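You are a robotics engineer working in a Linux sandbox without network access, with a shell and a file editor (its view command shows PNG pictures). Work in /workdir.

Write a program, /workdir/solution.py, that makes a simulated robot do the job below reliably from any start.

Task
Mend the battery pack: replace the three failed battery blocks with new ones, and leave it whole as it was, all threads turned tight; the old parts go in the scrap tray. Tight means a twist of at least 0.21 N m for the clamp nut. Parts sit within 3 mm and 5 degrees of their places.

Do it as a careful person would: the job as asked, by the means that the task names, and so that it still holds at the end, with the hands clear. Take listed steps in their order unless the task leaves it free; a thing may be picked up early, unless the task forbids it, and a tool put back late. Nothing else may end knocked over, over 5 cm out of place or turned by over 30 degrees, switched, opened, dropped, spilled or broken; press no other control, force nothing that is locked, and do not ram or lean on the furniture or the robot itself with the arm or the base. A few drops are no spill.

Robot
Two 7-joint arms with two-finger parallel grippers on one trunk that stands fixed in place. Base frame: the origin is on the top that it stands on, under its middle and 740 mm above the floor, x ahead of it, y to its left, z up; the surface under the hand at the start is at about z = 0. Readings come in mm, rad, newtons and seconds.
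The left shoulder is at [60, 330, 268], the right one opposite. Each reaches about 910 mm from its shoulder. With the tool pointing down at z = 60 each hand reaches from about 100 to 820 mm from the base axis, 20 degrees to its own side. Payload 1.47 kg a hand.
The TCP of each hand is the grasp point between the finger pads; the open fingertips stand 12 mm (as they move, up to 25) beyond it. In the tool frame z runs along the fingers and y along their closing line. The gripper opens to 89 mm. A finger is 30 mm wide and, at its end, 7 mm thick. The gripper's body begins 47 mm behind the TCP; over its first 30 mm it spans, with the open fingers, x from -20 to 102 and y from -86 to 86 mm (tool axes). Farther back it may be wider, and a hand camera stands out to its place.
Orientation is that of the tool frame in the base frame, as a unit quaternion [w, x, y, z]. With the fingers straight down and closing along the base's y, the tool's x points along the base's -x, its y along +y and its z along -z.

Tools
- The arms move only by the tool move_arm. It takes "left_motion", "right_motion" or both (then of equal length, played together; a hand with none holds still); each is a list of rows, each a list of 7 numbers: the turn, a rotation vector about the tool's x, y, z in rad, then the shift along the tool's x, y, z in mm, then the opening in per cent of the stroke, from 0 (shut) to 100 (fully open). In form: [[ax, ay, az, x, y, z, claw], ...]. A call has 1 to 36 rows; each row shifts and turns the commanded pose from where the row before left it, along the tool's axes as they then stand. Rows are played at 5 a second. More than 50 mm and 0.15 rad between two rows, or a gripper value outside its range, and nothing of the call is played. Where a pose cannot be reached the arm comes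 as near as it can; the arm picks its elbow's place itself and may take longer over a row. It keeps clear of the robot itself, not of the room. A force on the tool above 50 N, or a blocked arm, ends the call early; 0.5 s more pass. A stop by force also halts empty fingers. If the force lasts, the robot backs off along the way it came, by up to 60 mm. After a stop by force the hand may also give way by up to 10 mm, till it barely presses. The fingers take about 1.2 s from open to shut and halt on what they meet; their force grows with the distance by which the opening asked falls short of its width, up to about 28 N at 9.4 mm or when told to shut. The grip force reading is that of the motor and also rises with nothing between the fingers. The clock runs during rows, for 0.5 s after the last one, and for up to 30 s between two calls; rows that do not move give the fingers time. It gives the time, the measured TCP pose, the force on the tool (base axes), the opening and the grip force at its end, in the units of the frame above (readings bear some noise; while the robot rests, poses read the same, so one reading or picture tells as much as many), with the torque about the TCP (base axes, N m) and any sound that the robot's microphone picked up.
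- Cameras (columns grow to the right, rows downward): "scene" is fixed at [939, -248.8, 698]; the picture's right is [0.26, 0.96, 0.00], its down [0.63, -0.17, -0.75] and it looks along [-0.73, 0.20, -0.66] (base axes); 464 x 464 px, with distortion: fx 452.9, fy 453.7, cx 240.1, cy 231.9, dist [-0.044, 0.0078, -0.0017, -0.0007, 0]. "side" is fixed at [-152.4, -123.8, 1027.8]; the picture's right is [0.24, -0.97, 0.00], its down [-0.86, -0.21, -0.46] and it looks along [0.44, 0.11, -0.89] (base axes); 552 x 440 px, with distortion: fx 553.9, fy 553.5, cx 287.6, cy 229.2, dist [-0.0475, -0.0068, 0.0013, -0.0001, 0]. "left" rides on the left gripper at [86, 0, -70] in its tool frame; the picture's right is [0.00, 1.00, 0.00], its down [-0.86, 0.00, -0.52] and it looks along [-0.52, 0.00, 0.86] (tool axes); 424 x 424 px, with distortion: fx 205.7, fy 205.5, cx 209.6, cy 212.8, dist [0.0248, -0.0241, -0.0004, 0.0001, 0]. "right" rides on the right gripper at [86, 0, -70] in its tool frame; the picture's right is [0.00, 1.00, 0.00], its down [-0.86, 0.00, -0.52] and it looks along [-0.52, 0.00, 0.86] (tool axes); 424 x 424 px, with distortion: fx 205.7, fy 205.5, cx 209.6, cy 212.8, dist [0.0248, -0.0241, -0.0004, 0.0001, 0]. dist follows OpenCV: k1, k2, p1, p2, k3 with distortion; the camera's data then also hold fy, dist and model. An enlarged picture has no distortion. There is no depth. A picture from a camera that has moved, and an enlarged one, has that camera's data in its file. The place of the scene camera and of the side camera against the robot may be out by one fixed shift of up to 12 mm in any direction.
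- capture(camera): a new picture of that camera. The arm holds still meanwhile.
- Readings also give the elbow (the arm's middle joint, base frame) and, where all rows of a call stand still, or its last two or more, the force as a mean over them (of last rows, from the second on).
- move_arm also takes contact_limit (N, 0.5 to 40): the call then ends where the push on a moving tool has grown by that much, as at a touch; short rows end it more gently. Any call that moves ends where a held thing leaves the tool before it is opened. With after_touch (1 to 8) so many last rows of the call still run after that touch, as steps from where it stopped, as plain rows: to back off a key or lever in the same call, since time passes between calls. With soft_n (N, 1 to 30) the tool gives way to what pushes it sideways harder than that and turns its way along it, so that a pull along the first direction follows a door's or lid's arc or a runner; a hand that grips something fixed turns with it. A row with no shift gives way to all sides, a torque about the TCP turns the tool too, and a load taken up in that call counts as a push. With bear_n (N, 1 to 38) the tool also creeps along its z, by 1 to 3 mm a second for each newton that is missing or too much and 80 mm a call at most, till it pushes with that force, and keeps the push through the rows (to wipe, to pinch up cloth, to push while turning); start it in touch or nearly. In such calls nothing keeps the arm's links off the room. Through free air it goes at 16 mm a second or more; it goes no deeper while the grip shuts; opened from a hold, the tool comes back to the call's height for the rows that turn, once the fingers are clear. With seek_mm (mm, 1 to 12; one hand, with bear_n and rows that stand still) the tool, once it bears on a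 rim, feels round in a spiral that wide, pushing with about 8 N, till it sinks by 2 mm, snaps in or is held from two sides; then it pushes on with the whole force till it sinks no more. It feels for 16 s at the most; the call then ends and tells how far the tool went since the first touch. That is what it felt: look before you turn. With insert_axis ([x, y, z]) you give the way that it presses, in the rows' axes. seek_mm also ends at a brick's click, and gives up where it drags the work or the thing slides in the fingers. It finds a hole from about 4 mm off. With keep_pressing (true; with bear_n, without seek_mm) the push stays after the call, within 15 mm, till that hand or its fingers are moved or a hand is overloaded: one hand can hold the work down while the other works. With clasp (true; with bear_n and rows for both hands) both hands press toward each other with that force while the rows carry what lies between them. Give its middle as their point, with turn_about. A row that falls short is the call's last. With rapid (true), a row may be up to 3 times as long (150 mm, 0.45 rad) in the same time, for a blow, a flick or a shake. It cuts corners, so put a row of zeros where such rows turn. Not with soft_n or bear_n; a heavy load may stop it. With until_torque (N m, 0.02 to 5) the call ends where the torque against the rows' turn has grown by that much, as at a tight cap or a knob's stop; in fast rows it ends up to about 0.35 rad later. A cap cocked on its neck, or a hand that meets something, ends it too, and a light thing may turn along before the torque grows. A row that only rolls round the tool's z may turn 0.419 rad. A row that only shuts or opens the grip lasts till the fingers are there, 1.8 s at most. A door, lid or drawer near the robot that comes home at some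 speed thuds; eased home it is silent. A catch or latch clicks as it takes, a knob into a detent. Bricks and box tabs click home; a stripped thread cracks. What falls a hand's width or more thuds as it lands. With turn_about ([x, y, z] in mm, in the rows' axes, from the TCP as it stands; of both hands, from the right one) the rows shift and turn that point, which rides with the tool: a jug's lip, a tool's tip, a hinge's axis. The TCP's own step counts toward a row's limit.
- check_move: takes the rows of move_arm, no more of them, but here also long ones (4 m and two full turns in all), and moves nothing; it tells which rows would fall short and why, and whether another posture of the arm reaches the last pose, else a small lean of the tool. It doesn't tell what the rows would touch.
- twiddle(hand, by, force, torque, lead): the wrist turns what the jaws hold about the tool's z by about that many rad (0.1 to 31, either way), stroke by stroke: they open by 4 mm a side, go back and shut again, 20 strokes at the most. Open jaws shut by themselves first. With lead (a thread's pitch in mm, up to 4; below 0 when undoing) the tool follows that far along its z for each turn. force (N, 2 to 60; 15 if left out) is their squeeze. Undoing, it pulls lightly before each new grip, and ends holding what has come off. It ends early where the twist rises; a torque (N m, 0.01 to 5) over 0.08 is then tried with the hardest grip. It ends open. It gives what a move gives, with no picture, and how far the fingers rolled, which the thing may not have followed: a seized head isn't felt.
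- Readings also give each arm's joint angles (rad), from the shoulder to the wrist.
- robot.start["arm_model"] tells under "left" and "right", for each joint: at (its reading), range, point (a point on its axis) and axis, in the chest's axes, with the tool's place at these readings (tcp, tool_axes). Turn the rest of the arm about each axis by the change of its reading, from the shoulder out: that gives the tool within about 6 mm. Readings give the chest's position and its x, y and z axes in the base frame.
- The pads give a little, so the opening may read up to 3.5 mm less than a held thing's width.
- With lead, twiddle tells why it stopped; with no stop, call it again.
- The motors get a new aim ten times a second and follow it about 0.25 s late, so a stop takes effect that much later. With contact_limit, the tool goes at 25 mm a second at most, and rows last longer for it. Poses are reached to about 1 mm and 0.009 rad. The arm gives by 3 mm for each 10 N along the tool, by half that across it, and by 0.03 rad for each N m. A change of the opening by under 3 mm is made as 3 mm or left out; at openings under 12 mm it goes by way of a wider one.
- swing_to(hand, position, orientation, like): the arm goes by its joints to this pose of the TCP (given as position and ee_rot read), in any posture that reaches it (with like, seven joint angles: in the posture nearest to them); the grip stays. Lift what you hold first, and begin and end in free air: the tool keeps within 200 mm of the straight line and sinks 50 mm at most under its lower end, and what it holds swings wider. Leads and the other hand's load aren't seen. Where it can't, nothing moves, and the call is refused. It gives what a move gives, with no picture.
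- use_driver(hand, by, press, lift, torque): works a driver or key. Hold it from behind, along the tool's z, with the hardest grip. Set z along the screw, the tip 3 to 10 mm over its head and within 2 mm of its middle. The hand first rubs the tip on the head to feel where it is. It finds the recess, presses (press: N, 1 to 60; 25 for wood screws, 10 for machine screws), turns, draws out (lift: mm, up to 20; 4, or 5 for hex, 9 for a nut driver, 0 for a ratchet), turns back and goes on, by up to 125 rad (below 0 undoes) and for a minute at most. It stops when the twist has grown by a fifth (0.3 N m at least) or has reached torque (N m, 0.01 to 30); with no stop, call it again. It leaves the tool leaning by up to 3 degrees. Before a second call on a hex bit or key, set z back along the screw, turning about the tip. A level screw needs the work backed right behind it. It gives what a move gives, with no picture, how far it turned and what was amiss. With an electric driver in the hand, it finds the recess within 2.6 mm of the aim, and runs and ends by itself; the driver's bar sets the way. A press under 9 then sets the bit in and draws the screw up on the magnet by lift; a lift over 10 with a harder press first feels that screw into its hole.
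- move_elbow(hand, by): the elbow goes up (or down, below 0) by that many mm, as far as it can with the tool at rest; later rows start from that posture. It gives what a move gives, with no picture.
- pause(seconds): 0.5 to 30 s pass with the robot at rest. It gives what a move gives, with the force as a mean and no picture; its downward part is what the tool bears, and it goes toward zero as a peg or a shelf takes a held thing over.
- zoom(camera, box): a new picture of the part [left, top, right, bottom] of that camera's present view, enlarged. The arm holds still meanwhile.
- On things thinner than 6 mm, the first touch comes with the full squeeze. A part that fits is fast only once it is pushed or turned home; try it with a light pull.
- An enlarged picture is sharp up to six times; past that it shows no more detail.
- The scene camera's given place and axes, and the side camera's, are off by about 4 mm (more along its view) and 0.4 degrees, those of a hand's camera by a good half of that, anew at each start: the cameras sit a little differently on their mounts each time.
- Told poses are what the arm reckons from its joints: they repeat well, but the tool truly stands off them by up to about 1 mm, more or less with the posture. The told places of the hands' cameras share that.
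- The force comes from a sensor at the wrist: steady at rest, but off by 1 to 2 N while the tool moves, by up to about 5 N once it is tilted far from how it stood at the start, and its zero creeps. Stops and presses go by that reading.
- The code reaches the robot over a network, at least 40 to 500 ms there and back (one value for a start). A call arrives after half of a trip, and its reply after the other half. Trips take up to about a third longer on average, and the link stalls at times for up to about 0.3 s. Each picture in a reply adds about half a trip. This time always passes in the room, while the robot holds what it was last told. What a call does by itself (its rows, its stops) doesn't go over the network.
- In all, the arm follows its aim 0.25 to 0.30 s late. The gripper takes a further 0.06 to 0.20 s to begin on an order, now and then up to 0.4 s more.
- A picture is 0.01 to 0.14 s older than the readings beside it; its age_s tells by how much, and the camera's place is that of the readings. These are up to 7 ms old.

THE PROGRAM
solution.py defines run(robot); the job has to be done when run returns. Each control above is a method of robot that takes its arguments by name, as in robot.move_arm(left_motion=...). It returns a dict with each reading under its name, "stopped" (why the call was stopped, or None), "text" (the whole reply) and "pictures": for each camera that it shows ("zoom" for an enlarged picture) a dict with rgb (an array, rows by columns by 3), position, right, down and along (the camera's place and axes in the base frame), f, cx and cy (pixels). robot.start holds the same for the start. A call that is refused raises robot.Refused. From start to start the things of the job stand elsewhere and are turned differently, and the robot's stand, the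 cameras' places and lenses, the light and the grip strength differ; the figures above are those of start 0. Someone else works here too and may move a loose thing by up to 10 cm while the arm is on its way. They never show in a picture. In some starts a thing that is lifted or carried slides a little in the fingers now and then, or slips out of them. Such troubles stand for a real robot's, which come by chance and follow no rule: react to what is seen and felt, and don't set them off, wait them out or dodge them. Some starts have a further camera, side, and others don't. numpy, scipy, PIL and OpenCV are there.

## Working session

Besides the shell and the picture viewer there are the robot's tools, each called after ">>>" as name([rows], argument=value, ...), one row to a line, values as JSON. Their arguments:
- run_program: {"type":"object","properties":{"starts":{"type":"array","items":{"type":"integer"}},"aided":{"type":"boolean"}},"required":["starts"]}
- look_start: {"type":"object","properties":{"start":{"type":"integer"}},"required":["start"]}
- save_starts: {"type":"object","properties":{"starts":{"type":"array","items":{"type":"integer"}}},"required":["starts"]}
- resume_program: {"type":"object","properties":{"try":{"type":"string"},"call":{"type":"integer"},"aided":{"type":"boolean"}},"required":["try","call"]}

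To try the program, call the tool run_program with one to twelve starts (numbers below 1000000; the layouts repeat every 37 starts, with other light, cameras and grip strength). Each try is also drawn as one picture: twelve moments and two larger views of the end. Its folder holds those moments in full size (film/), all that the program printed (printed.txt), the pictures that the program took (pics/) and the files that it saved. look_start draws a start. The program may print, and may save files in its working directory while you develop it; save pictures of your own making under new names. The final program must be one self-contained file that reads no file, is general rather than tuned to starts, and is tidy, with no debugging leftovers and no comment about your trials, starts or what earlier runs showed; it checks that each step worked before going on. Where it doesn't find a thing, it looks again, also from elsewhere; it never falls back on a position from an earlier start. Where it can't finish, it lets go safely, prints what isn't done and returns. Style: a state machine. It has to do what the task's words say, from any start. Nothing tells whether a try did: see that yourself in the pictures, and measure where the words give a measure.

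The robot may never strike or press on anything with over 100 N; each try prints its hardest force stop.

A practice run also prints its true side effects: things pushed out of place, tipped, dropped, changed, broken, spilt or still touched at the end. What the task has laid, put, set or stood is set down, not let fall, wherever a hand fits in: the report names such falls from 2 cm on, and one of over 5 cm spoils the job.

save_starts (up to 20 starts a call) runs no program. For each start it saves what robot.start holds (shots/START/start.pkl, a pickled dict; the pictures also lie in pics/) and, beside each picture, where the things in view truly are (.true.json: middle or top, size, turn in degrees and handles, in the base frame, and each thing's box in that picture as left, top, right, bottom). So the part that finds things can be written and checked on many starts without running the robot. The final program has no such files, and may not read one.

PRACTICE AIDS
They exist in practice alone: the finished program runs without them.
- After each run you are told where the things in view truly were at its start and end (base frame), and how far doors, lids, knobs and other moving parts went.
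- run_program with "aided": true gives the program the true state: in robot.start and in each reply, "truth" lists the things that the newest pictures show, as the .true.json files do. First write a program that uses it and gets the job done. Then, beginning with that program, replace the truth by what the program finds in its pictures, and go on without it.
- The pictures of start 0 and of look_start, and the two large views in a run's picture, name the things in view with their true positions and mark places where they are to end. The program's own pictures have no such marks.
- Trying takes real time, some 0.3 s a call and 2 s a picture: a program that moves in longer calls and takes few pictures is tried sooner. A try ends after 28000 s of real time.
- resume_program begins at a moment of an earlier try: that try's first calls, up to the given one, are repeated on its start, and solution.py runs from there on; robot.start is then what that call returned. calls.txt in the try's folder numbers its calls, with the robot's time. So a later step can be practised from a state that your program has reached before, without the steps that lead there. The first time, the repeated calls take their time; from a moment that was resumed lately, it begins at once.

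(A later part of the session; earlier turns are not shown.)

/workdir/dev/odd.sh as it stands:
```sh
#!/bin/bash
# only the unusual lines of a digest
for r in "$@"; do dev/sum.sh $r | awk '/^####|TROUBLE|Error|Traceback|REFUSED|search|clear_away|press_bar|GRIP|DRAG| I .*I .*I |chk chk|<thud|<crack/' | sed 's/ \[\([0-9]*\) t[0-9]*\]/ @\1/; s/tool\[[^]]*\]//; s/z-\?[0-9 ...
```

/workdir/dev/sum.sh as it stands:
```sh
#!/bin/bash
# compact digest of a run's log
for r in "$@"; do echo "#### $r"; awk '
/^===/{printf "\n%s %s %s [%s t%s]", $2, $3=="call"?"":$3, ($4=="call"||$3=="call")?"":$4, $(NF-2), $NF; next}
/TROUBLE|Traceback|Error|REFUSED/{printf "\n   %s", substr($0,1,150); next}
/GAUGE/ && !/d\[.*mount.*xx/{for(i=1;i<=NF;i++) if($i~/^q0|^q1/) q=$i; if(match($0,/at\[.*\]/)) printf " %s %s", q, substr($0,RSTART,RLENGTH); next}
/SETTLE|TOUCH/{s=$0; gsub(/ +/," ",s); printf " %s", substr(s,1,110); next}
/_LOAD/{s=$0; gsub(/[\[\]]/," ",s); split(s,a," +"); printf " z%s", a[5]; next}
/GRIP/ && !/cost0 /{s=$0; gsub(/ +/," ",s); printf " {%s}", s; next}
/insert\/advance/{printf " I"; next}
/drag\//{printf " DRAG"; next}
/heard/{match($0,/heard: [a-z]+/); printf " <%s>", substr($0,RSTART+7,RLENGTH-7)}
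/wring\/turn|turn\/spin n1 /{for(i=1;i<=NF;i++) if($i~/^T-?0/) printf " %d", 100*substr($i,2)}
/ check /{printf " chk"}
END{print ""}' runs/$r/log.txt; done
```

>>> run_program(starts=[227,228,229,230,231,232,233,234,235,236,237,238], aided=true)

```text
start 227: the program ran to its end; ended at 1145 s after 556 calls; force stops 0; side effects: none; picture: runs/047_start227/film.png
truly, at the start (base frame, mm): battery block middle [438.0, 322.0, 33.0], turned -31.0 degrees; battery block middle [315.0, 103.0, 39.0], turned -90.0 degrees; battery block middle [344.0, 234.0, 33.0], turned 85.0 degrees; battery block middle [315.0, 19.0, 39.0], turned -90.0 degrees; battery block middle [315.0, -23.0, 39.0], turned -90.0 degrees; battery block middle [76.0, 107.0, 33.0], turned -121.0 degrees; clamp bar middle [315.0, 40.0, 80.0], turned -90.0 degrees; red bus bar middle [353.0, 40.0, 84.0], turned -90.0 degrees; black bus bar middle [277.0, 40.0, 84.0], turned -90.0 degrees; clamp nut middle [315.0, 180.0, 91.0], turned -90.0 degrees; clamp nut middle [315.0, -100.0, 91.0], turned -90.0 degrees; failed battery block middle [315.0, 145.0, 39.0], turned -90.0 degrees; failed battery block middle [315.0, 61.0, 39.0], turned -90.0 degrees; failed battery block middle [315.0, -65.0, 39.0], turned -90.0 degrees; scrap tray top [295.0, -290.0, 4.0], turned -90.0 degrees; leaflet middle [587.0, -61.0, 133.0], turned -92.0 degrees
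truly, at the end (base frame, mm): battery block middle [315.0, -65.0, 39.0], turned -90.0 degrees; battery block middle [314.0, 103.0, 39.0], turned -90.0 degrees; battery block middle [315.0, 146.0, 39.0], turned -90.0 degrees; battery block middle [315.0, 19.0, 39.0], turned -90.0 degrees; battery block middle [315.0, -23.0, 39.0], turned -90.0 degrees; battery block middle [315.0, 62.0, 39.0], turned -90.0 degrees; clamp bar middle [314.0, 39.0, 80.0], turned -90.0 degrees; red bus bar middle [353.0, 40.0, 84.0], turned -90.0 degrees; black bus bar middle [277.0, 40.0, 84.0], turned -90.0 degrees; clamp nut middle [315.0, 180.0, 91.0], turned -178.0 degrees; clamp nut middle [315.0, -100.0, 91.0], turned 131.0 degrees; failed battery block middle [350.0, -360.0, 37.0], turned -90.0 degrees; failed battery block middle [206.0, -257.0, 37.0], turned 180.0 degrees; failed battery block middle [385.0, -258.0, 37.0], turned 180.0 degrees; scrap tray top [295.0, -290.0, 4.0], turned -90.0 degrees; scrap tray middle [295.0, -290.0, 20.0], turned -90.0 degrees
The pack is mended.
clock 1145 calls 556

start 228: the program ran to its end; ended at 1136 s after 606 calls; force stops 0; side effects: none; picture: runs/047_start228/film.png
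truly, at the start (base frame, mm): battery block middle [206.0, 418.0, 33.0], turned 12.0 degrees; battery block middle [315.0, 53.0, 39.0], turned -90.0 degrees; battery block middle [375.0, 430.0, 33.0], turned -125.0 degrees; battery block middle [315.0, -31.0, 39.0], turned -90.0 degrees; battery block middle [315.0, -73.0, 39.0], turned -90.0 degrees; battery block middle [263.0, 273.0, 33.0], turned -154.0 degrees; clamp bar middle [315.0, -10.0, 80.0], turned -90.0 degrees; red bus bar middle [353.0, -10.0, 84.0], turned -90.0 degrees; black bus bar middle [277.0, -10.0, 84.0], turned -90.0 degrees; clamp nut middle [315.0, 130.0, 91.0], turned -90.0 degrees; clamp nut middle [315.0, -150.0, 91.0], turned -90.0 degrees; failed battery block middle [315.0, 95.0, 39.0], turned -90.0 degrees; failed battery block middle [315.0, 11.0, 39.0], turned -90.0 degrees; failed battery block middle [315.0, -115.0, 39.0], turned -90.0 degrees; scrap tray top [295.0, -340.0, 4.0], turned -90.0 degrees; leaflet middle [570.0, -138.0, 133.0], turned -92.0 degrees
truly, at the end (base frame, mm): battery block middle [314.0, 12.0, 39.0], turned -90.0 degrees; battery block middle [314.0, 53.0, 39.0], turned -90.0 degrees; battery block middle [315.0, -114.0, 39.0], turned -90.0 degrees; battery block middle [314.0, -31.0, 39.0], turned -90.0 degrees; battery block middle [314.0, -73.0, 39.0], turned -90.0 degrees; battery block middle [315.0, 95.0, 39.0], turned -90.0 degrees; clamp bar middle [314.0, -10.0, 80.0], turned -90.0 degrees; red bus bar middle [352.0, -10.0, 84.0], turned -90.0 degrees; black bus bar middle [276.0, -10.0, 84.0], turned -90.0 degrees; clamp nut middle [315.0, 130.0, 91.0], turned 39.0 degrees; clamp nut middle [314.0, -150.0, 91.0], turned -112.0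 degrees; failed battery block middle [350.0, -409.0, 37.0], turned -90.0 degrees; failed battery block middle [241.0, -270.0, 37.0], turned 90.0 degrees; failed battery block middle [385.0, -306.0, 37.0], turned -180.0 degrees; scrap tray top [295.0, -340.0, 4.0], turned -90.0 degrees; scrap tray middle [295.0, -340.0, 20.0], turned -90.0 degrees
The pack is mended.
clock 1136 calls 606

start 229: the program ran to its end; ended at 1132 s after 624 calls; force stops 0; side effects: none; picture: runs/047_start229/film.png
truly, at the start (base frame, mm): battery block middle [300.0, 260.0, 33.0], turned -126.0 degrees; battery block middle [315.0, 103.0, 39.0], turned -90.0 degrees; battery block middle [411.0, 550.0, 33.0], turned -71.0 degrees; battery block middle [315.0, 19.0, 39.0], turned -90.0 degrees; battery block middle [315.0, -23.0, 39.0], turned -90.0 degrees; battery block middle [433.0, 233.0, 33.0], turned 163.0 degrees; clamp bar middle [315.0, 40.0, 80.0], turned -90.0 degrees; red bus bar middle [353.0, 40.0, 84.0], turned -90.0 degrees; black bus bar middle [277.0, 40.0, 84.0], turned -90.0 degrees; clamp nut middle [315.0, 180.0, 91.0], turned -90.0 degrees; clamp nut middle [315.0, -100.0, 91.0], turned -90.0 degrees; failed battery block middle [315.0, 145.0, 39.0], turned -90.0 degrees; failed battery block middle [315.0, 61.0, 39.0], turned -90.0 degrees; failed battery block middle [315.0, -65.0, 39.0], turned -90.0 degrees; scrap tray top [295.0, -290.0, 4.0], turned -90.0 degrees; leaflet middle [587.0, -44.0, 133.0], turned -91.0 degrees
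truly, at the end (base frame, mm): battery block middle [315.0, 146.0, 39.0], turned -90.0 degrees; battery block middle [315.0, 103.0, 39.0], turned -90.0 degrees; battery block middle [316.0, -64.0, 39.0], turned -90.0 degrees; battery block middle [315.0, 19.0, 39.0], turned -90.0 degrees; battery block middle [315.0, -22.0, 39.0], turned -90.0 degrees; battery block middle [315.0, 62.0, 39.0], turned -90.0 degrees; clamp bar middle [314.0, 39.0, 80.0], turned -90.0 degrees; red bus bar middle [353.0, 40.0, 84.0], turned -90.0 degrees; black bus bar middle [277.0, 40.0, 84.0], turned -90.0 degrees; clamp nut middle [315.0, 180.0, 91.0], turned -169.0 degrees; clamp nut middle [315.0, -100.0, 91.0], turned -57.0 degrees; failed battery block middle [351.0, -360.0, 37.0], turned -90.0 degrees; failed battery block middle [206.0, -255.0, 37.0], turned -180.0 degrees; failed battery block middle [390.0, -253.0, 37.0], turned 180.0 degrees; scrap tray top [295.0, -290.0, 4.0], turned -90.0 degrees; scrap tray middle [295.0, -290.0, 20.0], turned -90.0 degrees
SCRAP_BLOCK: the failed block slipped out of the fingers
SCRAP_BLOCK: the right arm did not get there
The pack is mended.
clock 1131 calls 624

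start 230: the program ran to its end; ended at 1056 s after 576 calls; force stops 0; side effects: none; picture: runs/047_start230/film.png
truly, at the start (base frame, mm): battery block middle [344.0, 248.0, 33.0], turned 105.0 degrees; battery block middle [365.0, 3.0, 39.0], turned -90.0 degrees; battery block middle [452.0, 353.0, 33.0], turned -84.0 degrees; battery block middle [365.0, -81.0, 39.0], turned -90.0 degrees; battery block middle [365.0, -123.0, 39.0], turned -90.0 degrees; battery block middle [188.0, -4.0, 33.0], turned 28.0 degrees; clamp bar middle [365.0, -60.0, 80.0], turned -90.0 degrees; red bus bar middle [403.0, -60.0, 84.0], turned -90.0 degrees; black bus bar middle [327.0, -60.0, 84.0], turned -90.0 degrees; clamp nut middle [365.0, 80.0, 91.0], turned -90.0 degrees; clamp nut middle [365.0, -200.0, 91.0], turned -90.0 degrees; failed battery block middle [365.0, 45.0, 39.0], turned -90.0 degrees; failed battery block middle [365.0, -39.0, 39.0], turned -90.0 degrees; failed battery block middle [365.0, -165.0, 39.0], turned -90.0 degrees; scrap tray top [345.0, -390.0, 4.0], turned -90.0 degrees; leaflet middle [556.0, -27.0, 133.0], turned -90.0 degrees
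truly, at the end (base frame, mm): battery block middle [364.0, 45.0, 39.0], turned -90.0 degrees; battery block middle [365.0, 3.0, 39.0], turned -90.0 degrees; battery block middle [364.0, -165.0, 39.0], turned -90.0 degrees; battery block middle [365.0, -81.0, 39.0], turned -90.0 degrees; battery block middle [365.0, -123.0, 39.0], turned -90.0 degrees; battery block middle [364.0, -38.0, 39.0], turned -90.0 degrees; clamp bar middle [364.0, -61.0, 80.0], turned -90.0 degrees; red bus bar middle [403.0, -60.0, 84.0], turned -90.0 degrees; black bus bar middle [327.0, -60.0, 84.0], turned -90.0 degrees; clamp nut middle [365.0, 80.0, 91.0], turned -149.0 degrees; clamp nut middle [364.0, -200.0, 91.0], turned -10.0 degrees; failed battery block middle [401.0, -459.0, 37.0], turned -90.0 degrees; failed battery block middle [255.0, -355.0, 37.0], turned 180.0 degrees; failed battery block middle [434.0, -357.0, 37.0], turned -180.0 degrees; scrap tray top [345.0, -390.0, 4.0], turned -90.0 degrees; scrap tray middle [345.0, -390.0, 20.0], turned -90.0 degrees
The pack is mended.
clock 1056 calls 576

start 231: the program ran to its end; ended at 974 s after 544 calls; force stops 0; side effects: none; picture: runs/047_start231/film.png
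truly, at the start (base frame, mm): battery block middle [498.0, 324.0, 33.0], turned -132.0 degrees; battery block middle [365.0, 103.0, 39.0], turned -90.0 degrees; battery block middle [487.0, 214.0, 33.0], turned -156.0 degrees; battery block middle [365.0, 19.0, 39.0], turned -90.0 degrees; battery block middle [365.0, -23.0, 39.0], turned -90.0 degrees; battery block middle [362.0, 364.0, 33.0], turned 176.0 degrees; clamp bar middle [365.0, 40.0, 80.0], turned -90.0 degrees; red bus bar middle [403.0, 40.0, 84.0], turned -90.0 degrees; black bus bar middle [327.0, 40.0, 84.0], turned -90.0 degrees; clamp nut middle [365.0, 180.0, 91.0], turned -90.0 degrees; clamp nut middle [365.0, -100.0, 91.0], turned -90.0 degrees; failed battery block middle [365.0, 145.0, 39.0], turned -90.0 degrees; failed battery block middle [365.0, 61.0, 39.0], turned -90.0 degrees; failed battery block middle [365.0, -65.0, 39.0], turned -90.0 degrees; scrap tray top [345.0, -290.0, 4.0], turned -90.0 degrees; leaflet middle [636.0, -6.0, 133.0], turned -90.0 degrees
truly, at the end (base frame, mm): battery block middle [365.0, 61.0, 39.0], turned -90.0 degrees; battery block middle [365.0, 103.0, 39.0], turned -90.0 degrees; battery block middle [365.0, -65.0, 39.0], turned -90.0 degrees; battery block middle [365.0, 19.0, 39.0], turned -90.0 degrees; battery block middle [365.0, -23.0, 39.0], turned -90.0 degrees; battery block middle [365.0, 145.0, 39.0], turned -90.0 degrees; clamp bar middle [364.0, 40.0, 80.0], turned -90.0 degrees; red bus bar middle [403.0, 40.0, 84.0], turned -90.0 degrees; black bus bar middle [327.0, 40.0, 84.0], turned -90.0 degrees; clamp nut middle [365.0, 180.0, 91.0], turned -56.0 degrees; clamp nut middle [365.0, -100.0, 91.0], turned 140.0 degrees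; failed battery block middle [255.0, -324.0, 37.0], turned 179.0 degrees; failed battery block middle [291.0, -221.0, 37.0], turned -90.0 degrees; failed battery block middle [434.0, -258.0, 37.0], turned 180.0 degrees; scrap tray top [345.0, -290.0, 4.0], turned -90.0 degrees; scrap tray middle [345.0, -290.0, 20.0], turned -90.0 degrees
The pack is mended.
clock 974 calls 544

start 232: the program ran to its end; ended at 1067 s after 583 calls; force stops 0; side effects: none; picture: runs/047_start232/film.png
truly, at the start (base frame, mm): battery block middle [133.0, 215.0, 33.0], turned 156.0 degrees; battery block middle [365.0, 3.0, 39.0], turned -90.0 degrees; battery block middle [206.0, -62.0, 33.0], turned 153.0 degrees; battery block middle [365.0, -81.0, 39.0], turned -90.0 degrees; battery block middle [365.0, -123.0, 39.0], turned -90.0 degrees; battery block middle [360.0, 253.0, 33.0], turned -24.0 degrees; clamp bar middle [365.0, -60.0, 80.0], turned -90.0 degrees; red bus bar middle [403.0, -60.0, 84.0], turned -90.0 degrees; black bus bar middle [327.0, -60.0, 84.0], turned -90.0 degrees; clamp nut middle [365.0, 80.0, 91.0], turned -90.0 degrees; clamp nut middle [365.0, -200.0, 91.0], turned -90.0 degrees; failed battery block middle [365.0, 45.0, 39.0], turned -90.0 degrees; failed battery block middle [365.0, -39.0, 39.0], turned -90.0 degrees; failed battery block middle [365.0, -165.0, 39.0], turned -90.0 degrees; scrap tray top [345.0, -390.0, 4.0], turned -90.0 degrees; leaflet middle [538.0, 32.0, 133.0], turned -89.0 degrees
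truly, at the end (base frame, mm): battery block middle [365.0, -165.0, 39.0], turned -90.0 degrees; battery block middle [365.0, 3.0, 39.0], turned -90.0 degrees; battery block middle [366.0, -39.0, 39.0], turned -90.0 degrees; battery block middle [365.0, -81.0, 39.0], turned -90.0 degrees; battery block middle [365.0, -123.0, 39.0], turned -90.0 degrees; battery block middle [365.0, 45.0, 39.0], turned -90.0 degrees; clamp bar middle [364.0, -59.0, 80.0], turned -90.0 degrees; red bus bar middle [403.0, -60.0, 84.0], turned -90.0 degrees; black bus bar middle [327.0, -60.0, 84.0], turned -90.0 degrees; clamp nut middle [365.0, 80.0, 91.0], turned 169.0 degrees; clamp nut middle [365.0, -200.0, 91.0], turned 36.0 degrees; failed battery block middle [401.0, -461.0, 37.0], turned 90.0 degrees; failed battery block middle [256.0, -356.0, 37.0], turned -180.0 degrees; failed battery block middle [434.0, -353.0, 37.0], turned -180.0 degrees; scrap tray top [345.0, -390.0, 4.0], turned -90.0 degrees; scrap tray middle [345.0, -390.0, 20.0], turned -90.0 degrees
The pack is mended.
clock 1067 calls 583

start 233: the program ran to its end; ended at 992 s after 569 calls; force stops 0; side effects: none; picture: runs/047_start233/film.png
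truly, at the start (base frame, mm): battery block middle [225.0, 169.0, 33.0], turned -10.0 degrees; battery block middle [365.0, 153.0, 39.0], turned -90.0 degrees; battery block middle [412.0, 419.0, 33.0], turned 1.0 degrees; battery block middle [365.0, 69.0, 39.0], turned -90.0 degrees; battery block middle [365.0, 27.0, 39.0], turned -90.0 degrees; battery block middle [474.0, 194.0, 33.0], turned 167.0 degrees; clamp bar middle [365.0, 90.0, 80.0], turned -90.0 degrees; red bus bar middle [403.0, 90.0, 84.0], turned -90.0 degrees; black bus bar middle [327.0, 90.0, 84.0], turned -90.0 degrees; clamp nut middle [365.0, 230.0, 91.0], turned -90.0 degrees; clamp nut middle [365.0, -50.0, 91.0], turned -90.0 degrees; failed battery block middle [365.0, 195.0, 39.0], turned -90.0 degrees; failed battery block middle [365.0, 111.0, 39.0], turned -90.0 degrees; failed battery block middle [365.0, -15.0, 39.0], turned -90.0 degrees; scrap tray top [345.0, -240.0, 4.0], turned -90.0 degrees; scrap tray middle [345.0, -240.0, 20.0], turned -90.0 degrees
truly, at the end (base frame, mm): battery block middle [365.0, 111.0, 39.0], turned -90.0 degrees; battery block middle [365.0, 153.0, 39.0], turned -90.0 degrees; battery block middle [364.0, 195.0, 39.0], turned -90.0 degrees; battery block middle [365.0, 69.0, 39.0], turned -90.0 degrees; battery block middle [365.0, 27.0, 39.0], turned -90.0 degrees; battery block middle [364.0, -15.0, 39.0], turned -90.0 degrees; clamp bar middle [364.0, 91.0, 80.0], turned -90.0 degrees; red bus bar middle [403.0, 90.0, 84.0], turned -90.0 degrees; black bus bar middle [327.0, 90.0, 84.0], turned -90.0 degrees; clamp nut middle [365.0, 230.0, 91.0], turned -134.0 degrees; clamp nut middle [365.0, -50.0, 91.0], turned 126.0 degrees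; failed battery block middle [400.0, -310.0, 37.0], turned -90.0 degrees; failed battery block middle [291.0, -172.0, 37.0], turned -90.0 degrees; failed battery block middle [434.0, -205.0, 37.0], turned -180.0 degrees; scrap tray top [345.0, -240.0, 4.0], turned -90.0 degrees
FIT_BAR: the black bus bar slipped out of the fingers
The pack is mended.
clock 992 calls 569

start 234: the program ran to its end; ended at 1111 s after 609 calls; force stops 0; side effects: none; picture: runs/047_start234/film.png
truly, at the start (base frame, mm): battery block middle [195.0, 310.0, 33.0], turned -27.0 degrees; battery block middle [315.0, 103.0, 39.0], turned -90.0 degrees; battery block middle [86.0, 124.0, 33.0], turned -156.0 degrees; battery block middle [315.0, 19.0, 39.0], turned -90.0 degrees; battery block middle [315.0, -23.0, 39.0], turned -90.0 degrees; battery block middle [380.0, 272.0, 33.0], turned -78.0 degrees; clamp bar middle [315.0, 40.0, 80.0], turned -90.0 degrees; red bus bar middle [353.0, 40.0, 84.0], turned -90.0 degrees; black bus bar middle [277.0, 40.0, 84.0], turned -90.0 degrees; clamp nut middle [315.0, 180.0, 91.0], turned -90.0 degrees; clamp nut middle [315.0, -100.0, 91.0], turned -90.0 degrees; failed battery block middle [315.0, 145.0, 39.0], turned -90.0 degrees; failed battery block middle [315.0, 61.0, 39.0], turned -90.0 degrees; failed battery block middle [315.0, -65.0, 39.0], turned -90.0 degrees; scrap tray top [295.0, -290.0, 4.0], turned -90.0 degrees; leaflet middle [587.0, 101.0, 133.0], turned -87.0 degrees
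truly, at the end (base frame, mm): battery block middle [315.0, 145.0, 39.0], turned -90.0 degrees; battery block middle [314.0, 103.0, 39.0], turned -90.0 degrees; battery block middle [315.0, -65.0, 39.0], turned -90.0 degrees; battery block middle [315.0, 19.0, 39.0], turned -90.0 degrees; battery block middle [315.0, -23.0, 39.0], turned -90.0 degrees; battery block middle [315.0, 61.0, 39.0], turned -90.0 degrees; clamp bar middle [314.0, 40.0, 80.0], turned -90.0 degrees; red bus bar middle [353.0, 40.0, 84.0], turned -90.0 degrees; black bus bar middle [277.0, 40.0, 84.0], turned -90.0 degrees; clamp nut middle [314.0, 180.0, 91.0], turned 35.0 degrees; clamp nut middle [315.0, -100.0, 91.0], turned 85.0 degrees; failed battery block middle [350.0, -361.0, 37.0], turned -90.0 degrees; failed battery block middle [205.0, -257.0, 37.0], turned -180.0 degrees; failed battery block middle [384.0, -254.0, 37.0], turned -178.0 degrees; scrap tray top [295.0, -290.0, 4.0], turned -90.0 degrees; scrap tray middle [295.0, -290.0, 20.0], turned -90.0 degrees
The pack is mended.
clock 1111 calls 609

start 235: the program ran to its end; ended at 1085 s after 560 calls; force stops 0; side effects: none; picture: runs/047_start235/film.png
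truly, at the start (base frame, mm): battery block middle [221.0, 169.0, 33.0], turned 5.0 degrees; battery block middle [365.0, 3.0, 39.0], turned -90.0 degrees; battery block middle [329.0, 225.0, 33.0], turned 164.0 degrees; battery block middle [365.0, -81.0, 39.0], turned -90.0 degrees; battery block middle [365.0, -123.0, 39.0], turned -90.0 degrees; battery block middle [412.0, 318.0, 33.0], turned 16.0 degrees; clamp bar middle [365.0, -60.0, 80.0], turned -90.0 degrees; red bus bar middle [403.0, -60.0, 84.0], turned -90.0 degrees; black bus bar middle [327.0, -60.0, 84.0], turned -90.0 degrees; clamp nut middle [365.0, 80.0, 91.0], turned -90.0 degrees; clamp nut middle [365.0, -200.0, 91.0], turned -90.0 degrees; failed battery block middle [365.0, 45.0, 39.0], turned -90.0 degrees; failed battery block middle [365.0, -39.0, 39.0], turned -90.0 degrees; failed battery block middle [365.0, -165.0, 39.0], turned -90.0 degrees; scrap tray top [345.0, -390.0, 4.0], turned -90.0 degrees; leaflet middle [584.0, -3.0, 133.0], turned -79.0 degrees
truly, at the end (base frame, mm): battery block middle [366.0, -165.0, 39.0], turned -90.0 degrees; battery block middle [365.0, 3.0, 39.0], turned -90.0 degrees; battery block middle [364.0, 45.0, 39.0], turned -90.0 degrees; battery block middle [365.0, -81.0, 39.0], turned -90.0 degrees; battery block middle [365.0, -123.0, 39.0], turned -90.0 degrees; battery block middle [366.0, -39.0, 39.0], turned -90.0 degrees; clamp bar middle [364.0, -60.0, 80.0], turned -90.0 degrees; red bus bar middle [403.0, -60.0, 84.0], turned -90.0 degrees; black bus bar middle [327.0, -60.0, 84.0], turned -90.0 degrees; clamp nut middle [365.0, 80.0, 91.0], turned -15.0 degrees; clamp nut middle [365.0, -200.0, 91.0], turned -19.0 degrees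; failed battery block middle [401.0, -462.0, 37.0], turned -90.0 degrees; failed battery block middle [256.0, -355.0, 37.0], turned -180.0 degrees; failed battery block middle [438.0, -357.0, 37.0], turned -180.0 degrees; scrap tray top [345.0, -390.0, 4.0], turned -90.0 degrees; scrap tray middle [345.0, -390.0, 20.0], turned -90.0 degrees
The pack is mended.
clock 1085 calls 560

start 236: the program ran to its end; ended at 1371 s after 846 calls; force stops 0; side effects: none; picture: runs/047_start236/film.png
truly, at the start (base frame, mm): battery block middle [356.0, 336.0, 33.0], turned 40.0 degrees; battery block middle [365.0, 53.0, 39.0], turned -90.0 degrees; battery block middle [478.0, 286.0, 33.0], turned -4.0 degrees; battery block middle [365.0, -31.0, 39.0], turned -90.0 degrees; battery block middle [365.0, -73.0, 39.0], turned -90.0 degrees; battery block middle [224.0, 260.0, 33.0], turned -143.0 degrees; clamp bar middle [365.0, -10.0, 80.0], turned -90.0 degrees; red bus bar middle [403.0, -10.0, 84.0], turned -90.0 degrees; black bus bar middle [327.0, -10.0, 84.0], turned -90.0 degrees; clamp nut middle [365.0, 130.0, 91.0], turned -90.0 degrees; clamp nut middle [365.0, -150.0, 91.0], turned -90.0 degrees; failed battery block middle [365.0, 95.0, 39.0], turned -90.0 degrees; failed battery block middle [365.0, 11.0, 39.0], turned -90.0 degrees; failed battery block middle [365.0, -115.0, 39.0], turned -90.0 degrees; scrap tray top [345.0, -340.0, 4.0], turned -90.0 degrees; battery cradle middle [365.0, -10.0, 43.0], turned -90.0 degrees
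truly, at the end (base frame, mm): battery block middle [365.0, 12.0, 39.0], turned -90.0 degrees; battery block middle [365.0, 53.0, 39.0], turned -90.0 degrees; battery block middle [364.0, -115.0, 39.0], turned -90.0 degrees; battery block middle [365.0, -31.0, 39.0], turned -90.0 degrees; battery block middle [365.0, -73.0, 39.0], turned -90.0 degrees; battery block middle [365.0, 95.0, 39.0], turned -90.0 degrees; clamp bar middle [364.0, -11.0, 80.0], turned -90.0 degrees; red bus bar middle [403.0, -10.0, 84.0], turned -90.0 degrees; black bus bar middle [327.0, -10.0, 84.0], turned -90.0 degrees; clamp nut middle [365.0, 130.0, 91.0], turned 73.0 degrees; clamp nut middle [365.0, -150.0, 91.0], turned 54.0 degrees; failed battery block middle [399.0, -411.0, 37.0], turned 90.0 degrees; failed battery block middle [256.0, -306.0, 37.0], turned -180.0 degrees; failed battery block middle [436.0, -307.0, 37.0], turned 180.0 degrees; scrap tray top [345.0, -340.0, 4.0], turned -90.0 degrees; scrap tray middle [345.0, -340.0, 20.0], turned -90.0 degrees
PUT_ASIDE: the black bus bar slipped out of the fingers
PUT_ASIDE: the black bus bar slipped out of the fingers
RECOVER: the left arm did not get there
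CLEAR_AWAY: the black bus bar slipped out of the fingers
FIT_BLOCK: the left arm did not get there
FIT_BLOCK: the left arm did not get there
The pack is mended.
clock 1371 calls 846

start 237: the program ran to its end; ended at 1010 s after 557 calls; force stops 0; side effects: none; picture: runs/047_start237/film.png
truly, at the start (base frame, mm): battery block middle [406.0, 282.0, 33.0], turned -166.0 degrees; battery block middle [365.0, 103.0, 39.0], turned -90.0 degrees; battery block middle [273.0, 297.0, 33.0], turned -78.0 degrees; battery block middle [365.0, 19.0, 39.0], turned -90.0 degrees; battery block middle [365.0, -23.0, 39.0], turned -90.0 degrees; battery block middle [223.0, 432.0, 33.0], turned -52.0 degrees; clamp bar middle [365.0, 40.0, 80.0], turned -90.0 degrees; red bus bar middle [403.0, 40.0, 84.0], turned -90.0 degrees; black bus bar middle [327.0, 40.0, 84.0], turned -90.0 degrees; clamp nut middle [365.0, 180.0, 91.0], turned -90.0 degrees; clamp nut middle [365.0, -100.0, 91.0], turned -90.0 degrees; failed battery block middle [365.0, 145.0, 39.0], turned -90.0 degrees; failed battery block middle [365.0, 61.0, 39.0], turned -90.0 degrees; failed battery block middle [365.0, -65.0, 39.0], turned -90.0 degrees; scrap tray top [345.0, -290.0, 4.0], turned -90.0 degrees; battery cradle middle [365.0, 40.0, 43.0], turned -90.0 degrees
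truly, at the end (base frame, mm): battery block middle [365.0, -66.0, 39.0], turned -90.0 degrees; battery block middle [365.0, 103.0, 39.0], turned -90.0 degrees; battery block middle [365.0, 61.0, 39.0], turned -90.0 degrees; battery block middle [365.0, 19.0, 39.0], turned -90.0 degrees; battery block middle [365.0, -23.0, 39.0], turned -90.0 degrees; battery block middle [365.0, 145.0, 39.0], turned -90.0 degrees; clamp bar middle [364.0, 40.0, 80.0], turned -90.0 degrees; red bus bar middle [403.0, 40.0, 84.0], turned -90.0 degrees; black bus bar middle [327.0, 40.0, 84.0], turned -90.0 degrees; clamp nut middle [365.0, 180.0, 91.0], turned 78.0 degrees; clamp nut middle [364.0, -100.0, 91.0], turned -61.0 degrees; failed battery block middle [258.0, -325.0, 37.0], turned 180.0 degrees; failed battery block middle [290.0, -221.0, 37.0], turned -90.0 degrees; failed battery block middle [437.0, -252.0, 37.0], turned -179.0 degrees; scrap tray top [345.0, -290.0, 4.0], turned -90.0 degrees; scrap tray middle [345.0, -290.0, 20.0], turned -90.0 degrees
The pack is mended.
clock 1010 calls 557

start 238: the program ran to its end; ended at 1009 s after 525 calls; force stops 0; side effects: none; picture: runs/047_start238/film.png
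truly, at the start (base frame, mm): battery block middle [200.0, 12.0, 33.0], turned -85.0 degrees; battery block middle [365.0, 103.0, 39.0], turned -90.0 degrees; battery block middle [335.0, 298.0, 33.0], turned -133.0 degrees; battery block middle [365.0, 19.0, 39.0], turned -90.0 degrees; battery block middle [365.0, -23.0, 39.0], turned -90.0 degrees; battery block middle [383.0, 503.0, 33.0], turned -168.0 degrees; clamp bar middle [365.0, 40.0, 80.0], turned -90.0 degrees; red bus bar middle [403.0, 40.0, 84.0], turned -90.0 degrees; black bus bar middle [327.0, 40.0, 84.0], turned -90.0 degrees; clamp nut middle [365.0, 180.0, 91.0], turned -90.0 degrees; clamp nut middle [365.0, -100.0, 91.0], turned -90.0 degrees; failed battery block middle [365.0, 145.0, 39.0], turned -90.0 degrees; failed battery block middle [365.0, 61.0, 39.0], turned -90.0 degrees; failed battery block middle [365.0, -65.0, 39.0], turned -90.0 degrees; scrap tray top [345.0, -290.0, 4.0], turned -90.0 degrees; battery cradle middle [365.0, 40.0, 43.0], turned -90.0 degrees
truly, at the end (base frame, mm): battery block middle [365.0, -65.0, 39.0], turned -90.0 degrees; battery block middle [365.0, 103.0, 39.0], turned -90.0 degrees; battery block middle [364.0, 145.0, 39.0], turned -90.0 degrees; battery block middle [365.0, 19.0, 39.0], turned -90.0 degrees; battery block middle [365.0, -23.0, 39.0], turned -90.0 degrees; battery block middle [366.0, 61.0, 39.0], turned -90.0 degrees; clamp bar middle [365.0, 39.0, 80.0], turned -90.0 degrees; red bus bar middle [403.0, 40.0, 84.0], turned -90.0 degrees; black bus bar middle [327.0, 40.0, 84.0], turned -90.0 degrees; clamp nut middle [365.0, 180.0, 91.0], turned 65.0 degrees; clamp nut middle [365.0, -100.0, 91.0], turned -2.0 degrees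; failed battery block middle [257.0, -323.0, 37.0], turned 179.0 degrees; failed battery block middle [291.0, -220.0, 37.0], turned -90.0 degrees; failed battery block middle [439.0, -256.0, 37.0], turned -180.0 degrees; scrap tray top [345.0, -290.0, 4.0], turned -90.0 degrees; scrap tray middle [345.0, -290.0, 20.0], turned -90.0 degrees
The pack is mended.
clock 1009 calls 525
```

```bash
cd /workdir; rm -rf old/src_v2h; cp -r src old/src_v2h; W=200 N=30 dev/odd.sh $(cd runs; ls -d 047_*)
```

```text
#### 047_start227
#### 047_start228
search red bus @310  SETTLE red bus bar table [536.52 217.16 0. 135.28] tilt 0 err[0.51 1.13 0.39] dyaw0.3 tilt0
fit_bar black bus @359 I I I I <snap>
#### 047_start229
   !!! TROUBLE scrap_block the failed block slipped out of the fingers
search failed block @220  SETTLE failed block pack [315.4 60.65 6. -0.01] tilt 0 err[ 0.21 -0.01 -0.34] dyaw0.1 tilt0
   !!! TROUBLE scrap_block the right arm did not get there
#### 047_start230
search black bus @320  SETTLE black bus bar table [474.23 470.48 0. -0.72] tilt 0 err[-0.75 -0.51 -0.84] dyaw0.3 tilt0
fit_bar black bus @346 I I I <snap>
#### 047_start231
fit_bar black bus @316 I I I I <snap>
#### 047_start232
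fit_block new block @249 chk chk chk chk chk { GRIP left new block table cost17 width25.2 open45.2 steps0  lean15 wind124}
search new block @269  SETTLE new block table [389.28 424.32 0. -0.19] tilt 1 err[ 0.15 0.06 -0.2 ] dyaw-0.2 tilt0
#### 047_start233
   !!! TROUBLE fit_bar the black bus bar slipped out of the fingers
search black bus @326  SETTLE black bus bar table [ 344.19 523.83 0. -179.8 ] tilt 0 err[ 0.16 -0.27 -0.77] dyaw0.2 tilt0
#### 047_start234
fit_block new block @284 chk chk chk { GRIP left new block table cost17 width25.2 open45.2 steps0  lean15 wind248}
search new block @305  SETTLE new block table [365.46 454.77 0. 60.13] tilt 0 err[ 0.37 -1.21 -0.63] dyaw0.1 tilt0
#### 047_start235
fit_block new block @250 I I I I I
#### 047_start236
   !!! TROUBLE put_aside the black bus bar slipped out of the fingers
search black bus @190  SETTLE black bus bar astray [355.92 60.66 74.14 103.28] tilt 87 err[-0.26 -0.35 -1.18] dyaw3.3 tilt90
clear_away black bus @215 { GRIP left black bus bar astray cost17 width24.0 open44.0 steps0.5  lean3 wind141}
search black bus @229  SETTLE black bus bar astray [ 430.25 431.32 8. -179.4 ] tilt 90 err[0.12 0.32 0. ] dyaw0.6 tilt90
clear_away black bus @254 { GRIP left black bus bar astray cost17 width24.0 open44.0 steps0.5  lean0 wind164}
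search black bus @268  SETTLE black bus bar astray [ 430.53 445.85 8. -179.73] tilt 90 err[ 0.45 -0.15 0. ] dyaw0.3 tilt90
clear_away black bus @293 { GRIP left black bus bar astray cost17 width24.0 open44.0 steps0.5  lean0 wind161}
   !!! TROUBLE put_aside the black bus bar slipped out of the fingers
   !!! TROUBLE recover the left arm did not get there
search black bus @311  SETTLE black bus bar astray [430.17 451.66 8. 179.73] tilt 90 err[-0.74 0.66 0. ] dyaw0.7 tilt90
clear_away black bus @336 { GRIP left black bus bar astray cost17 width24.0 open44.0 steps0.5  lean0 wind160}
   !!! TROUBLE clear_away the black bus bar slipped out of the fingers
search black bus @347  SETTLE black bus bar astray [429.57 453.14 8. 180. ] tilt 90 err[-0.43 0.14 0. ] dyaw-0.0 tilt90
clear_away black bus @371 { GRIP left black bus bar astray cost17 width24.0 open44.0 steps0.5  lean0 wind160}
search black bus @385  SETTLE black bus bar astray [ 430.8 446.05 8. -179.64] tilt 90 err[0.74 0.05 0. ] dyaw0.4 tilt90
clear_away black bus @409 { GRIP left black bus bar astray cost17 width24.0 open44.0 steps0.5  lean0 wind161}
search black bus @423  SETTLE black bus bar table [ 430.35 437.64 0. -179.96] tilt 0 err[ 0.41 0.66 -0.69] dyaw0.0 tilt0
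   !!! TROUBLE fit_block the left arm did not get there
fit_block new block @546 { GRIP left new block table cost17 width25.2 open45.2 steps0  lean0 wind152}
search new block @560  SETTLE new block table [280.6 245.53 0. -45.11] tilt 1 err[ 0.33 0.3 -0.38] dyaw-0.1 tilt0
#### 047_start237
#### 047_start238
```

```bash
cd /workdir && for r in 229 236; do echo "#### $r"; grep -B7 -A7 "TROUBLE.*did not get there" runs/047_start$r/log.txt | grep -v "LIKE" | cut -c1-290; done
```

```text
#### 229
   FIT scrap_block/sight v52 TRAY q0.53 d[ 0.99 -0.9   0.    0.    0.   -0.08] err[0.44 0.96 0.  ] dyaw0.0 tilt0  
=== scrap_block failed block call 264 t 504
   CPU 4.7
265 511.1 r POSTURE move_elbow can_go/route p[205.9, -254.3, 107.9] j[  78. -103.  -58.  177.  -58.  104.  -14.] e[45.0, -625.0, 228.9]
   GRIP right failed block pack cost0 width25.0 open28.4 steps0 tool[315.16 145.92  67.5    0.09] lean0 wind62
267 512.6 r POSTURE move_elbow travel/route p[205.8, -254.0, 108.4] j[ 55. -79. -38. 181. -38.  78. -34.] e[-71.9, -577.9, 366.1]
268 516.2 r travel/fly n13  p[310.9, 126.0, 121.3] y-3.3 j-75 F[-0.7 -0.5  0.1] T-0.01 w27.6 right hand out of reach, approached as far as the arm can: row 13 (row 13: joint 1 at its end (1 is at the shoulder); short by 21.0 mm and 0.052 rad)
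!!! TROUBLE scrap_block the right arm did not get there
=== recover  call 268 t 516
269 517.1 r recover/set_fingers n1  p[310.7, 125.8, 121.6] y-3.3 j-75 F[-0.8 -0.6 -0.1] T-0.01 w27.6
270 519.1 r unwind/fly n6  p[311.3, 124.0, 318.8] y-3.3 j-91 F[-0.6 -0.8  0. ] T-0.01 w27.6 right hand out of reach, approached as far as the arm can: row 6 (row 6: joint 1 at its end (1 is at the shoulder); short by 34.0 mm and 0.0 rad)
271 521.1 r POSTURE swing_to recover/unwind p[422.1, -40.0, 372.5] j[130. -33. -70.  98. -27.  89. -69.] e[191.9, -410.1, 521.9]
272 522.8 r POSTURE swing_to recover/unwind p[446.2, -203.8, 408.7] j[ 88. -34. -51. 105. -21.  90. -45.] e[95.9, -466.9, 530.1]
273 524.5 r POSTURE swing_to recover/unwind p[417.2, -331.3, 414.2] j[ 44. -32. -32. 112. -14.  90. -22.] e[-6.0, -432.9, 539.0]
274 526.2 r POSTURE swing_to recover/unwind p[367.9, -425.3, 386.2] j[ -0. -31. -12. 119.  -6.  90.  -0.] e[-46.0, -339.9, 546.1]
#### 236
304 531.6 l travel/fly n6  p[429.4, 435.1, 121.3] y-179.9 j38 F[ 0.6  0.3 -0.5] T0.03 w23.9
   BRING_OVER [430.   440.54   5.58 180.  ] tilt 52
305 536.1 l set_down/advance n12 [4] p[431.1, 435.9, 34.6] y179.7 j55 F[-1.1  0.7 11.5] T0.01 w0.0 stopped in row 12 (left hand): the held thing left the tool; the commanded pose is now the measured one
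!!! TROUBLE put_aside the black bus bar slipped out of the fingers
=== recover  call 305 t 536
306 537.0 l recover/set_fingers n1  p[431.2, 436.1, 34.5] y179.8 j55 F[-0.6  0.7 10.8] T0.0 w0.0
307 538.0 l rise/fly n8  p[429.3, 418.0, 52.5] y179.6 j52 F[0.6 0.2 0.6] T0.05 w0.0 stopped in row 3 (left hand): the held thing left the tool; the commanded pose is now the measured one
!!! TROUBLE recover the left arm did not get there
=== recover  call 307 t 538
308 538.8 l recover/set_fingers n1  p[429.2, 418.0, 52.5] y179.8 j52 F[0.6 0.1 0.6] T0.03 w0.0
309 540.6 l rise/fly n6  p[428.6, 376.8, 103.9] y179.8 j45 F[0.6 0.  0.4] T0.04 w0.0
310 542.9 l unwind/fly n8  p[428.4, 376.8, 406.5] y179.8 j12 F[0.2 0.5 0.6] T0.01 w0.0
311 544.4 l POSTURE swing_to recover/unwind p[368.2, 424.9, 386.6] j[ -1. -31. -12. 119.  -6.  90.  -0.] e[-46.0, 339.9, 546.1]
=== search black bus bar call 311 t 543
313 549.2 l travel/fly n20  p[430.8, 451.1, 300.0] y57.0 j-128 F[-0.1  0.2  1. ] T-0.01 w88.4
--
   FIT fit_block/sight v128 NEW_BLOCK q0.99 d[-0.46  0.54  0.   -0.    0.    0.05] err[-0.59 -0.13  0.  ] dyaw0.1 tilt0  
=== fit_block new block call 526 t 875
   GRIP left new block table cost0 width25.0 open45 steps0 tool[225.   260.    61.5  125.84] lean0 wind149
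528 880.2 l travel/fly n20  p[225.3, 260.6, 104.2] y125.5 j-47 F[0.1 0.4 1. ] T-0.02 w44.3
   FIT close_in/sight v129 NEW_BLOCK q0.99 d[-0.59 -1.55 -0.    0.   -0.    0.62] err[-0.6  -0.43 -0.  ] dyaw-0.5 tilt0  
530 881.2 l advance/fly n1  p[224.1, 259.6, 103.5] y126.4 j-46 F[0.1 0.6 0.9] T-0.02 w44.3
531 882.0 l close_in/advance n6 [4] p[224.0, 259.8, 100.6] y126.4 j-47 F[0.2 0.3 1.4] T-0.02 w44.3 left hand out of reach, approached as far as the arm can: row 1 (row 1: the arm would meet the robot's body; short by 4.0 mm and 0.0 rad)
!!! TROUBLE fit_block the left arm did not get there
=== recover  call 531 t 882
532 882.8 l recover/set_fingers n1  p[223.8, 259.8, 100.4] y126.4 j-47 F[0.2 0.3 1.2] T-0.03 w44.3
533 883.7 l rise/fly n1  p[223.6, 259.8, 107.1] y126.4 j-47 F[-0.1  0.1  1. ] T-0.02 w44.3
534 885.7 l unwind/fly n7  p[224.1, 260.4, 352.7] y126.4 j-48 F[-0.1  0.4  0.9] T-0.04 w44.3
535 887.5 l POSTURE swing_to recover/unwind p[358.8, 409.6, 387.3] j[ -1. -33. -10. 120.  -5.  91.  -4.] e[-56.0, 338.1, 542.0]
536 888.4 l POSTURE swing_to recover/unwind p[367.8, 425.0, 386.6] j[ -2. -30. -11. 119.  -5.  90.  -1.] e[-44.8, 335.7, 546.8]
=== fit_block new block call 536 t 886
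   GRIP left new block table cost0 width25.0 open45 steps0 tool[223.4  259.57  61.5  126.46] lean0 wind150
538 893.1 l travel/fly n16  p[223.4, 261.1, 102.8] y126.4 j-44 F[0.  0.7 1.1] T-0.03 w44.3
   FIT close_in/sight v130 NEW_BLOCK q0.99 d[ 0.05 -0.03  0.   -0.   -0.   -0.03] err[-0.6  -0.49  0.  ] dyaw-0.6 tilt0  
540 894.1 l advance/fly n1  p[223.6, 258.9, 102.8] y126.4 j-46 F[0.2 0.6 0.9] T-0.02 w44.3
541 894.9 l close_in/advance n6 [4] p[223.8, 258.9, 102.9] y126.4 j-46 F[0.1 0.4 0.8] T-0.02 w44.3 left hand out of reach, approached as far as the arm can: row 1 (row 1: the arm would meet the robot's body; short by 7.0 mm and 0.0 rad)
!!! TROUBLE fit_block the left arm did not get there
=== recover  call 541 t 895
542 895.7 l recover/set_fingers n1  p[223.8, 258.9, 102.9] y126.4 j-46 F[0.1 0.6 0.7] T-0.03 w44.3
543 896.6 l rise/fly n1  p[223.6, 258.9, 108.6] y126.4 j-46 F[-0.1  0.5  0.6] T-0.02 w44.3
544 898.6 l unwind/fly n7  p[224.6, 258.6, 353.3] y126.4 j-47 F[0.1 0.5 0.8] T-0.04 w44.3
545 900.5 l POSTURE swing_to recover/unwind p[362.0, 414.4, 388.0] j[ -1. -32. -11. 120.  -5.  91.  -3.] e[-53.1, 339.1, 543.0]
546 901.4 l POSTURE swing_to recover/unwind p[368.2, 425.6, 386.9] j[ -2. -31. -11. 119.  -5.  90.  -1.] e[-45.1, 337.0, 546.0]
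=== fit_block new block call 546 t 899
```

```bash
cd /workdir && for r in runs/039_* runs/045_* runs/046_* runs/047_*; do grep -h "POSTURE move_elbow" $r/log.txt | sed 's/.*POSTURE move_elbow//' | tr -d '[],' | awk -v r=${r#runs/} '{z=$NF; if(z<470) print r, $0}'; done | cut -c1-130 | head -60
```

```text
039_start111  travel/route p202.3 297.1 157.6 j 63.  39.  20.  75. -14.  68. 138. e143.9 -120.9 462.9
039_start114  can_go/route p189.8 336.9 161.2 j 19. -65.  -8. 171. -13.  88. -21. e-168.3 418.0 439.0
039_start115  travel/route p245.2 298.4 151.4 j 24. -64. -15. 173. -14.  70.  16. e-154.1 440.1 443.9
039_start116  can_go/route p205.7 -255.4 107.0 j 55. -78. -38. 181. -38.  78. -35. e-75.1 -575.8 367.0
039_start116  can_go/route p205.8 -255.4 107.1 j 54. -79. -38. 181. -38.  78. -35. e-76.0 -575.9 366.1
039_start116  travel/route p205.8 -255.4 107.1 j 54. -79. -38. 181. -38.  78. -35. e-76.0 -575.9 366.1
039_start123  can_go/route p204.9 -257.4 107.2 j 56. -82. -41. 181. -41.  81. -33. e-69.9 -585.0 348.9
039_start123  can_go/route p205.0 -257.4 107.3 j 56. -82. -41. 181. -41.  81. -33. e-69.9 -585.0 348.9
039_start123  travel/route p205.0 -257.4 107.3 j 56. -82. -41. 181. -41.  81. -33. e-69.9 -585.0 348.9
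039_start123  can_go/route p198.8 317.4 160.1 j -5. -69.  -9. 173.   4.  84.  55. e-195.1 315.0 421.0
039_start129  can_go/route p205.8 -405.9 107.7 j  2. -80. -39. 181. -40.  79.  93. e-219.0 -373.0 361.0
039_start129  travel/route p205.9 -405.9 107.6 j -1. -78. -37. 181. -37.  77.  90. e-218.0 -359.1 370.0
039_start80  travel/route p205.7 418.0 157.3 j -23.  -70.   -8.  175.   -8.   75. -103. e-179.0 236.1 417.9
039_start81  can_go/route p206.4 -257.2 107.3 j 54. -79. -38. 181. -38.  78. -35. e-77.0 -575.9 364.0
039_start81  can_go/route p206.5 -257.2 107.4 j 54. -79. -38. 181. -39.  78. -35. e-78.0 -576.2 363.0
039_start81  travel/route p206.5 -257.2 107.4 j 54. -79. -38. 181. -39.  78. -35. e-78.0 -576.2 363.0
045_start188  can_go/route p189.3 336.9 154.2 j 23. -66. -12. 172. -16.  88. -17. e-162.2 437.2 435.0
045_start190  can_go/route p206.6 -255.9 107.5 j  79. -105.  -58.  177.  -59.  106.  -14. e48.0 -623.9 221.0
045_start190  travel/route p206.6 -255.9 107.5 j  79. -105.  -58.  177.  -59.  106.  -14. e48.0 -623.9 221.0
045_start191  travel/route p206.1 417.8 151.2 j -24.  -70.   -7.  176.   -7.   74. -103. e-177.0 230.0 418.0
045_start192  can_go/route p206.5 -255.4 106.3 j 54. -78. -38. 181. -38.  77. -35. e-77.0 -575.0 367.1
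045_start192  can_go/route p206.6 -255.4 106.5 j 54. -79. -38. 181. -38.  78. -35. e-77.0 -575.0 365.9
045_start192  travel/route p206.6 -255.4 106.5 j 54. -79. -38. 181. -38.  78. -35. e-77.0 -575.0 365.9
045_start195  can_go/route p129.0 207.5 154.1 j 91. -64. -14. 171. -19.  86. -25. e75.0 572.0 440.8
045_start195  travel/route p128.9 207.7 154.0 j 82. -63.  -6. 172. -13.  84. -32. e30.9 566.0 446.9
045_start197  can_go/route p198.5 317.3 153.8 j -5. -69.  -9. 174.   4.  83.  54. e-194.1 314.1 423.2
046_start200  travel/route p222.3 431.5 158.3 j-19. -63. -14. 172. -13.  71.  17. e-169.0 266.2 447.9
046_start202  can_go/route p205.7 -254.6 108.2 j 53. -77. -36. 181. -36.  77. -36. e-80.1 -571.3 373.3
046_start202  travel/route p205.8 -254.5 108.3 j 53. -78. -36. 181. -36.  77. -36. e-80.2 -571.0 371.9
046_start203  can_go/route p205.1 -404.6 108.8 j -2. -77. -35. 181. -35.  76.  89. e-217.1 -350.0 375.0
046_start203  travel/route p205.3 -404.6 109.0 j -2. -77. -35. 181. -35.  76.  89. e-217.1 -350.0 373.8
046_start204  can_go/route p128.4 206.3 153.5 j 58. -60.  13. 171.   3.  82. -34. e-70.0 518.9 458.0
046_start225  can_go/route p189.8 337.1 153.8 j 20. -65.  -9. 172. -14.  87. -20. e-166.0 421.0 439.1
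047_start227  can_go/route p205.8 -255.6 107.6 j 56. -80. -40. 181. -39.  79. -33. e-69.9 -581.1 360.1
047_start227  can_go/route p205.9 -255.5 107.4 j 54. -78. -37. 181. -37.  77. -36. e-80.0 -572.0 370.1
047_start227  travel/route p206.0 -255.5 107.5 j 54. -78. -37. 181. -37.  77. -36. e-80.0 -572.0 370.1
047_start228  travel/route p206.3 418.8 158.2 j-19. -70. -12. 174. -12.  76.  81. e-187.9 255.1 414.2
047_start229  can_go/route p205.9 -254.3 107.9 j  78. -103.  -58.  177.  -58.  104.  -14. e45.0 -625.0 228.9
047_start229  travel/route p205.8 -254.0 108.4 j 55. -79. -38. 181. -38.  78. -34. e-71.9 -577.9 366.1
047_start232  can_go/route p128.6 207.3 154.0 j 83. -63.  -7. 172. -14.  84. -31. e38.0 566.9 446.0
047_start234  can_go/route p205.2 -256.2 106.9 j 54. -78. -37. 181. -38.  78. -36. e-76.9 -574.0 369.2
047_start234  can_go/route p205.3 -256.2 107.1 j 54. -78. -37. 181. -38.  78. -36. e-78.2 -573.8 368.0
047_start234  travel/route p205.3 -256.2 107.1 j 54. -78. -37. 181. -38.  78. -36. e-78.2 -573.8 368.0
047_start234  can_go/route p198.5 318.0 159.7 j -0. -69. -14. 173.   0.  84.  58. e-196.9 341.1 417.9
047_start234  travel/route p198.6 318.0 159.8 j -6. -68.  -8. 173.   5.  84.  53. e-191.9 308.9 424.0
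047_start236  can_go/route p230.3 250.0 156.4 j 33. -64.  -8. 173.  -8.  70. -21. e-136.0 468.1 444.8
047_start237  travel/route p222.6 431.7 151.0 j-15. -63. -18. 173. -17.  70.  20. e-174.1 281.9 446.0
```

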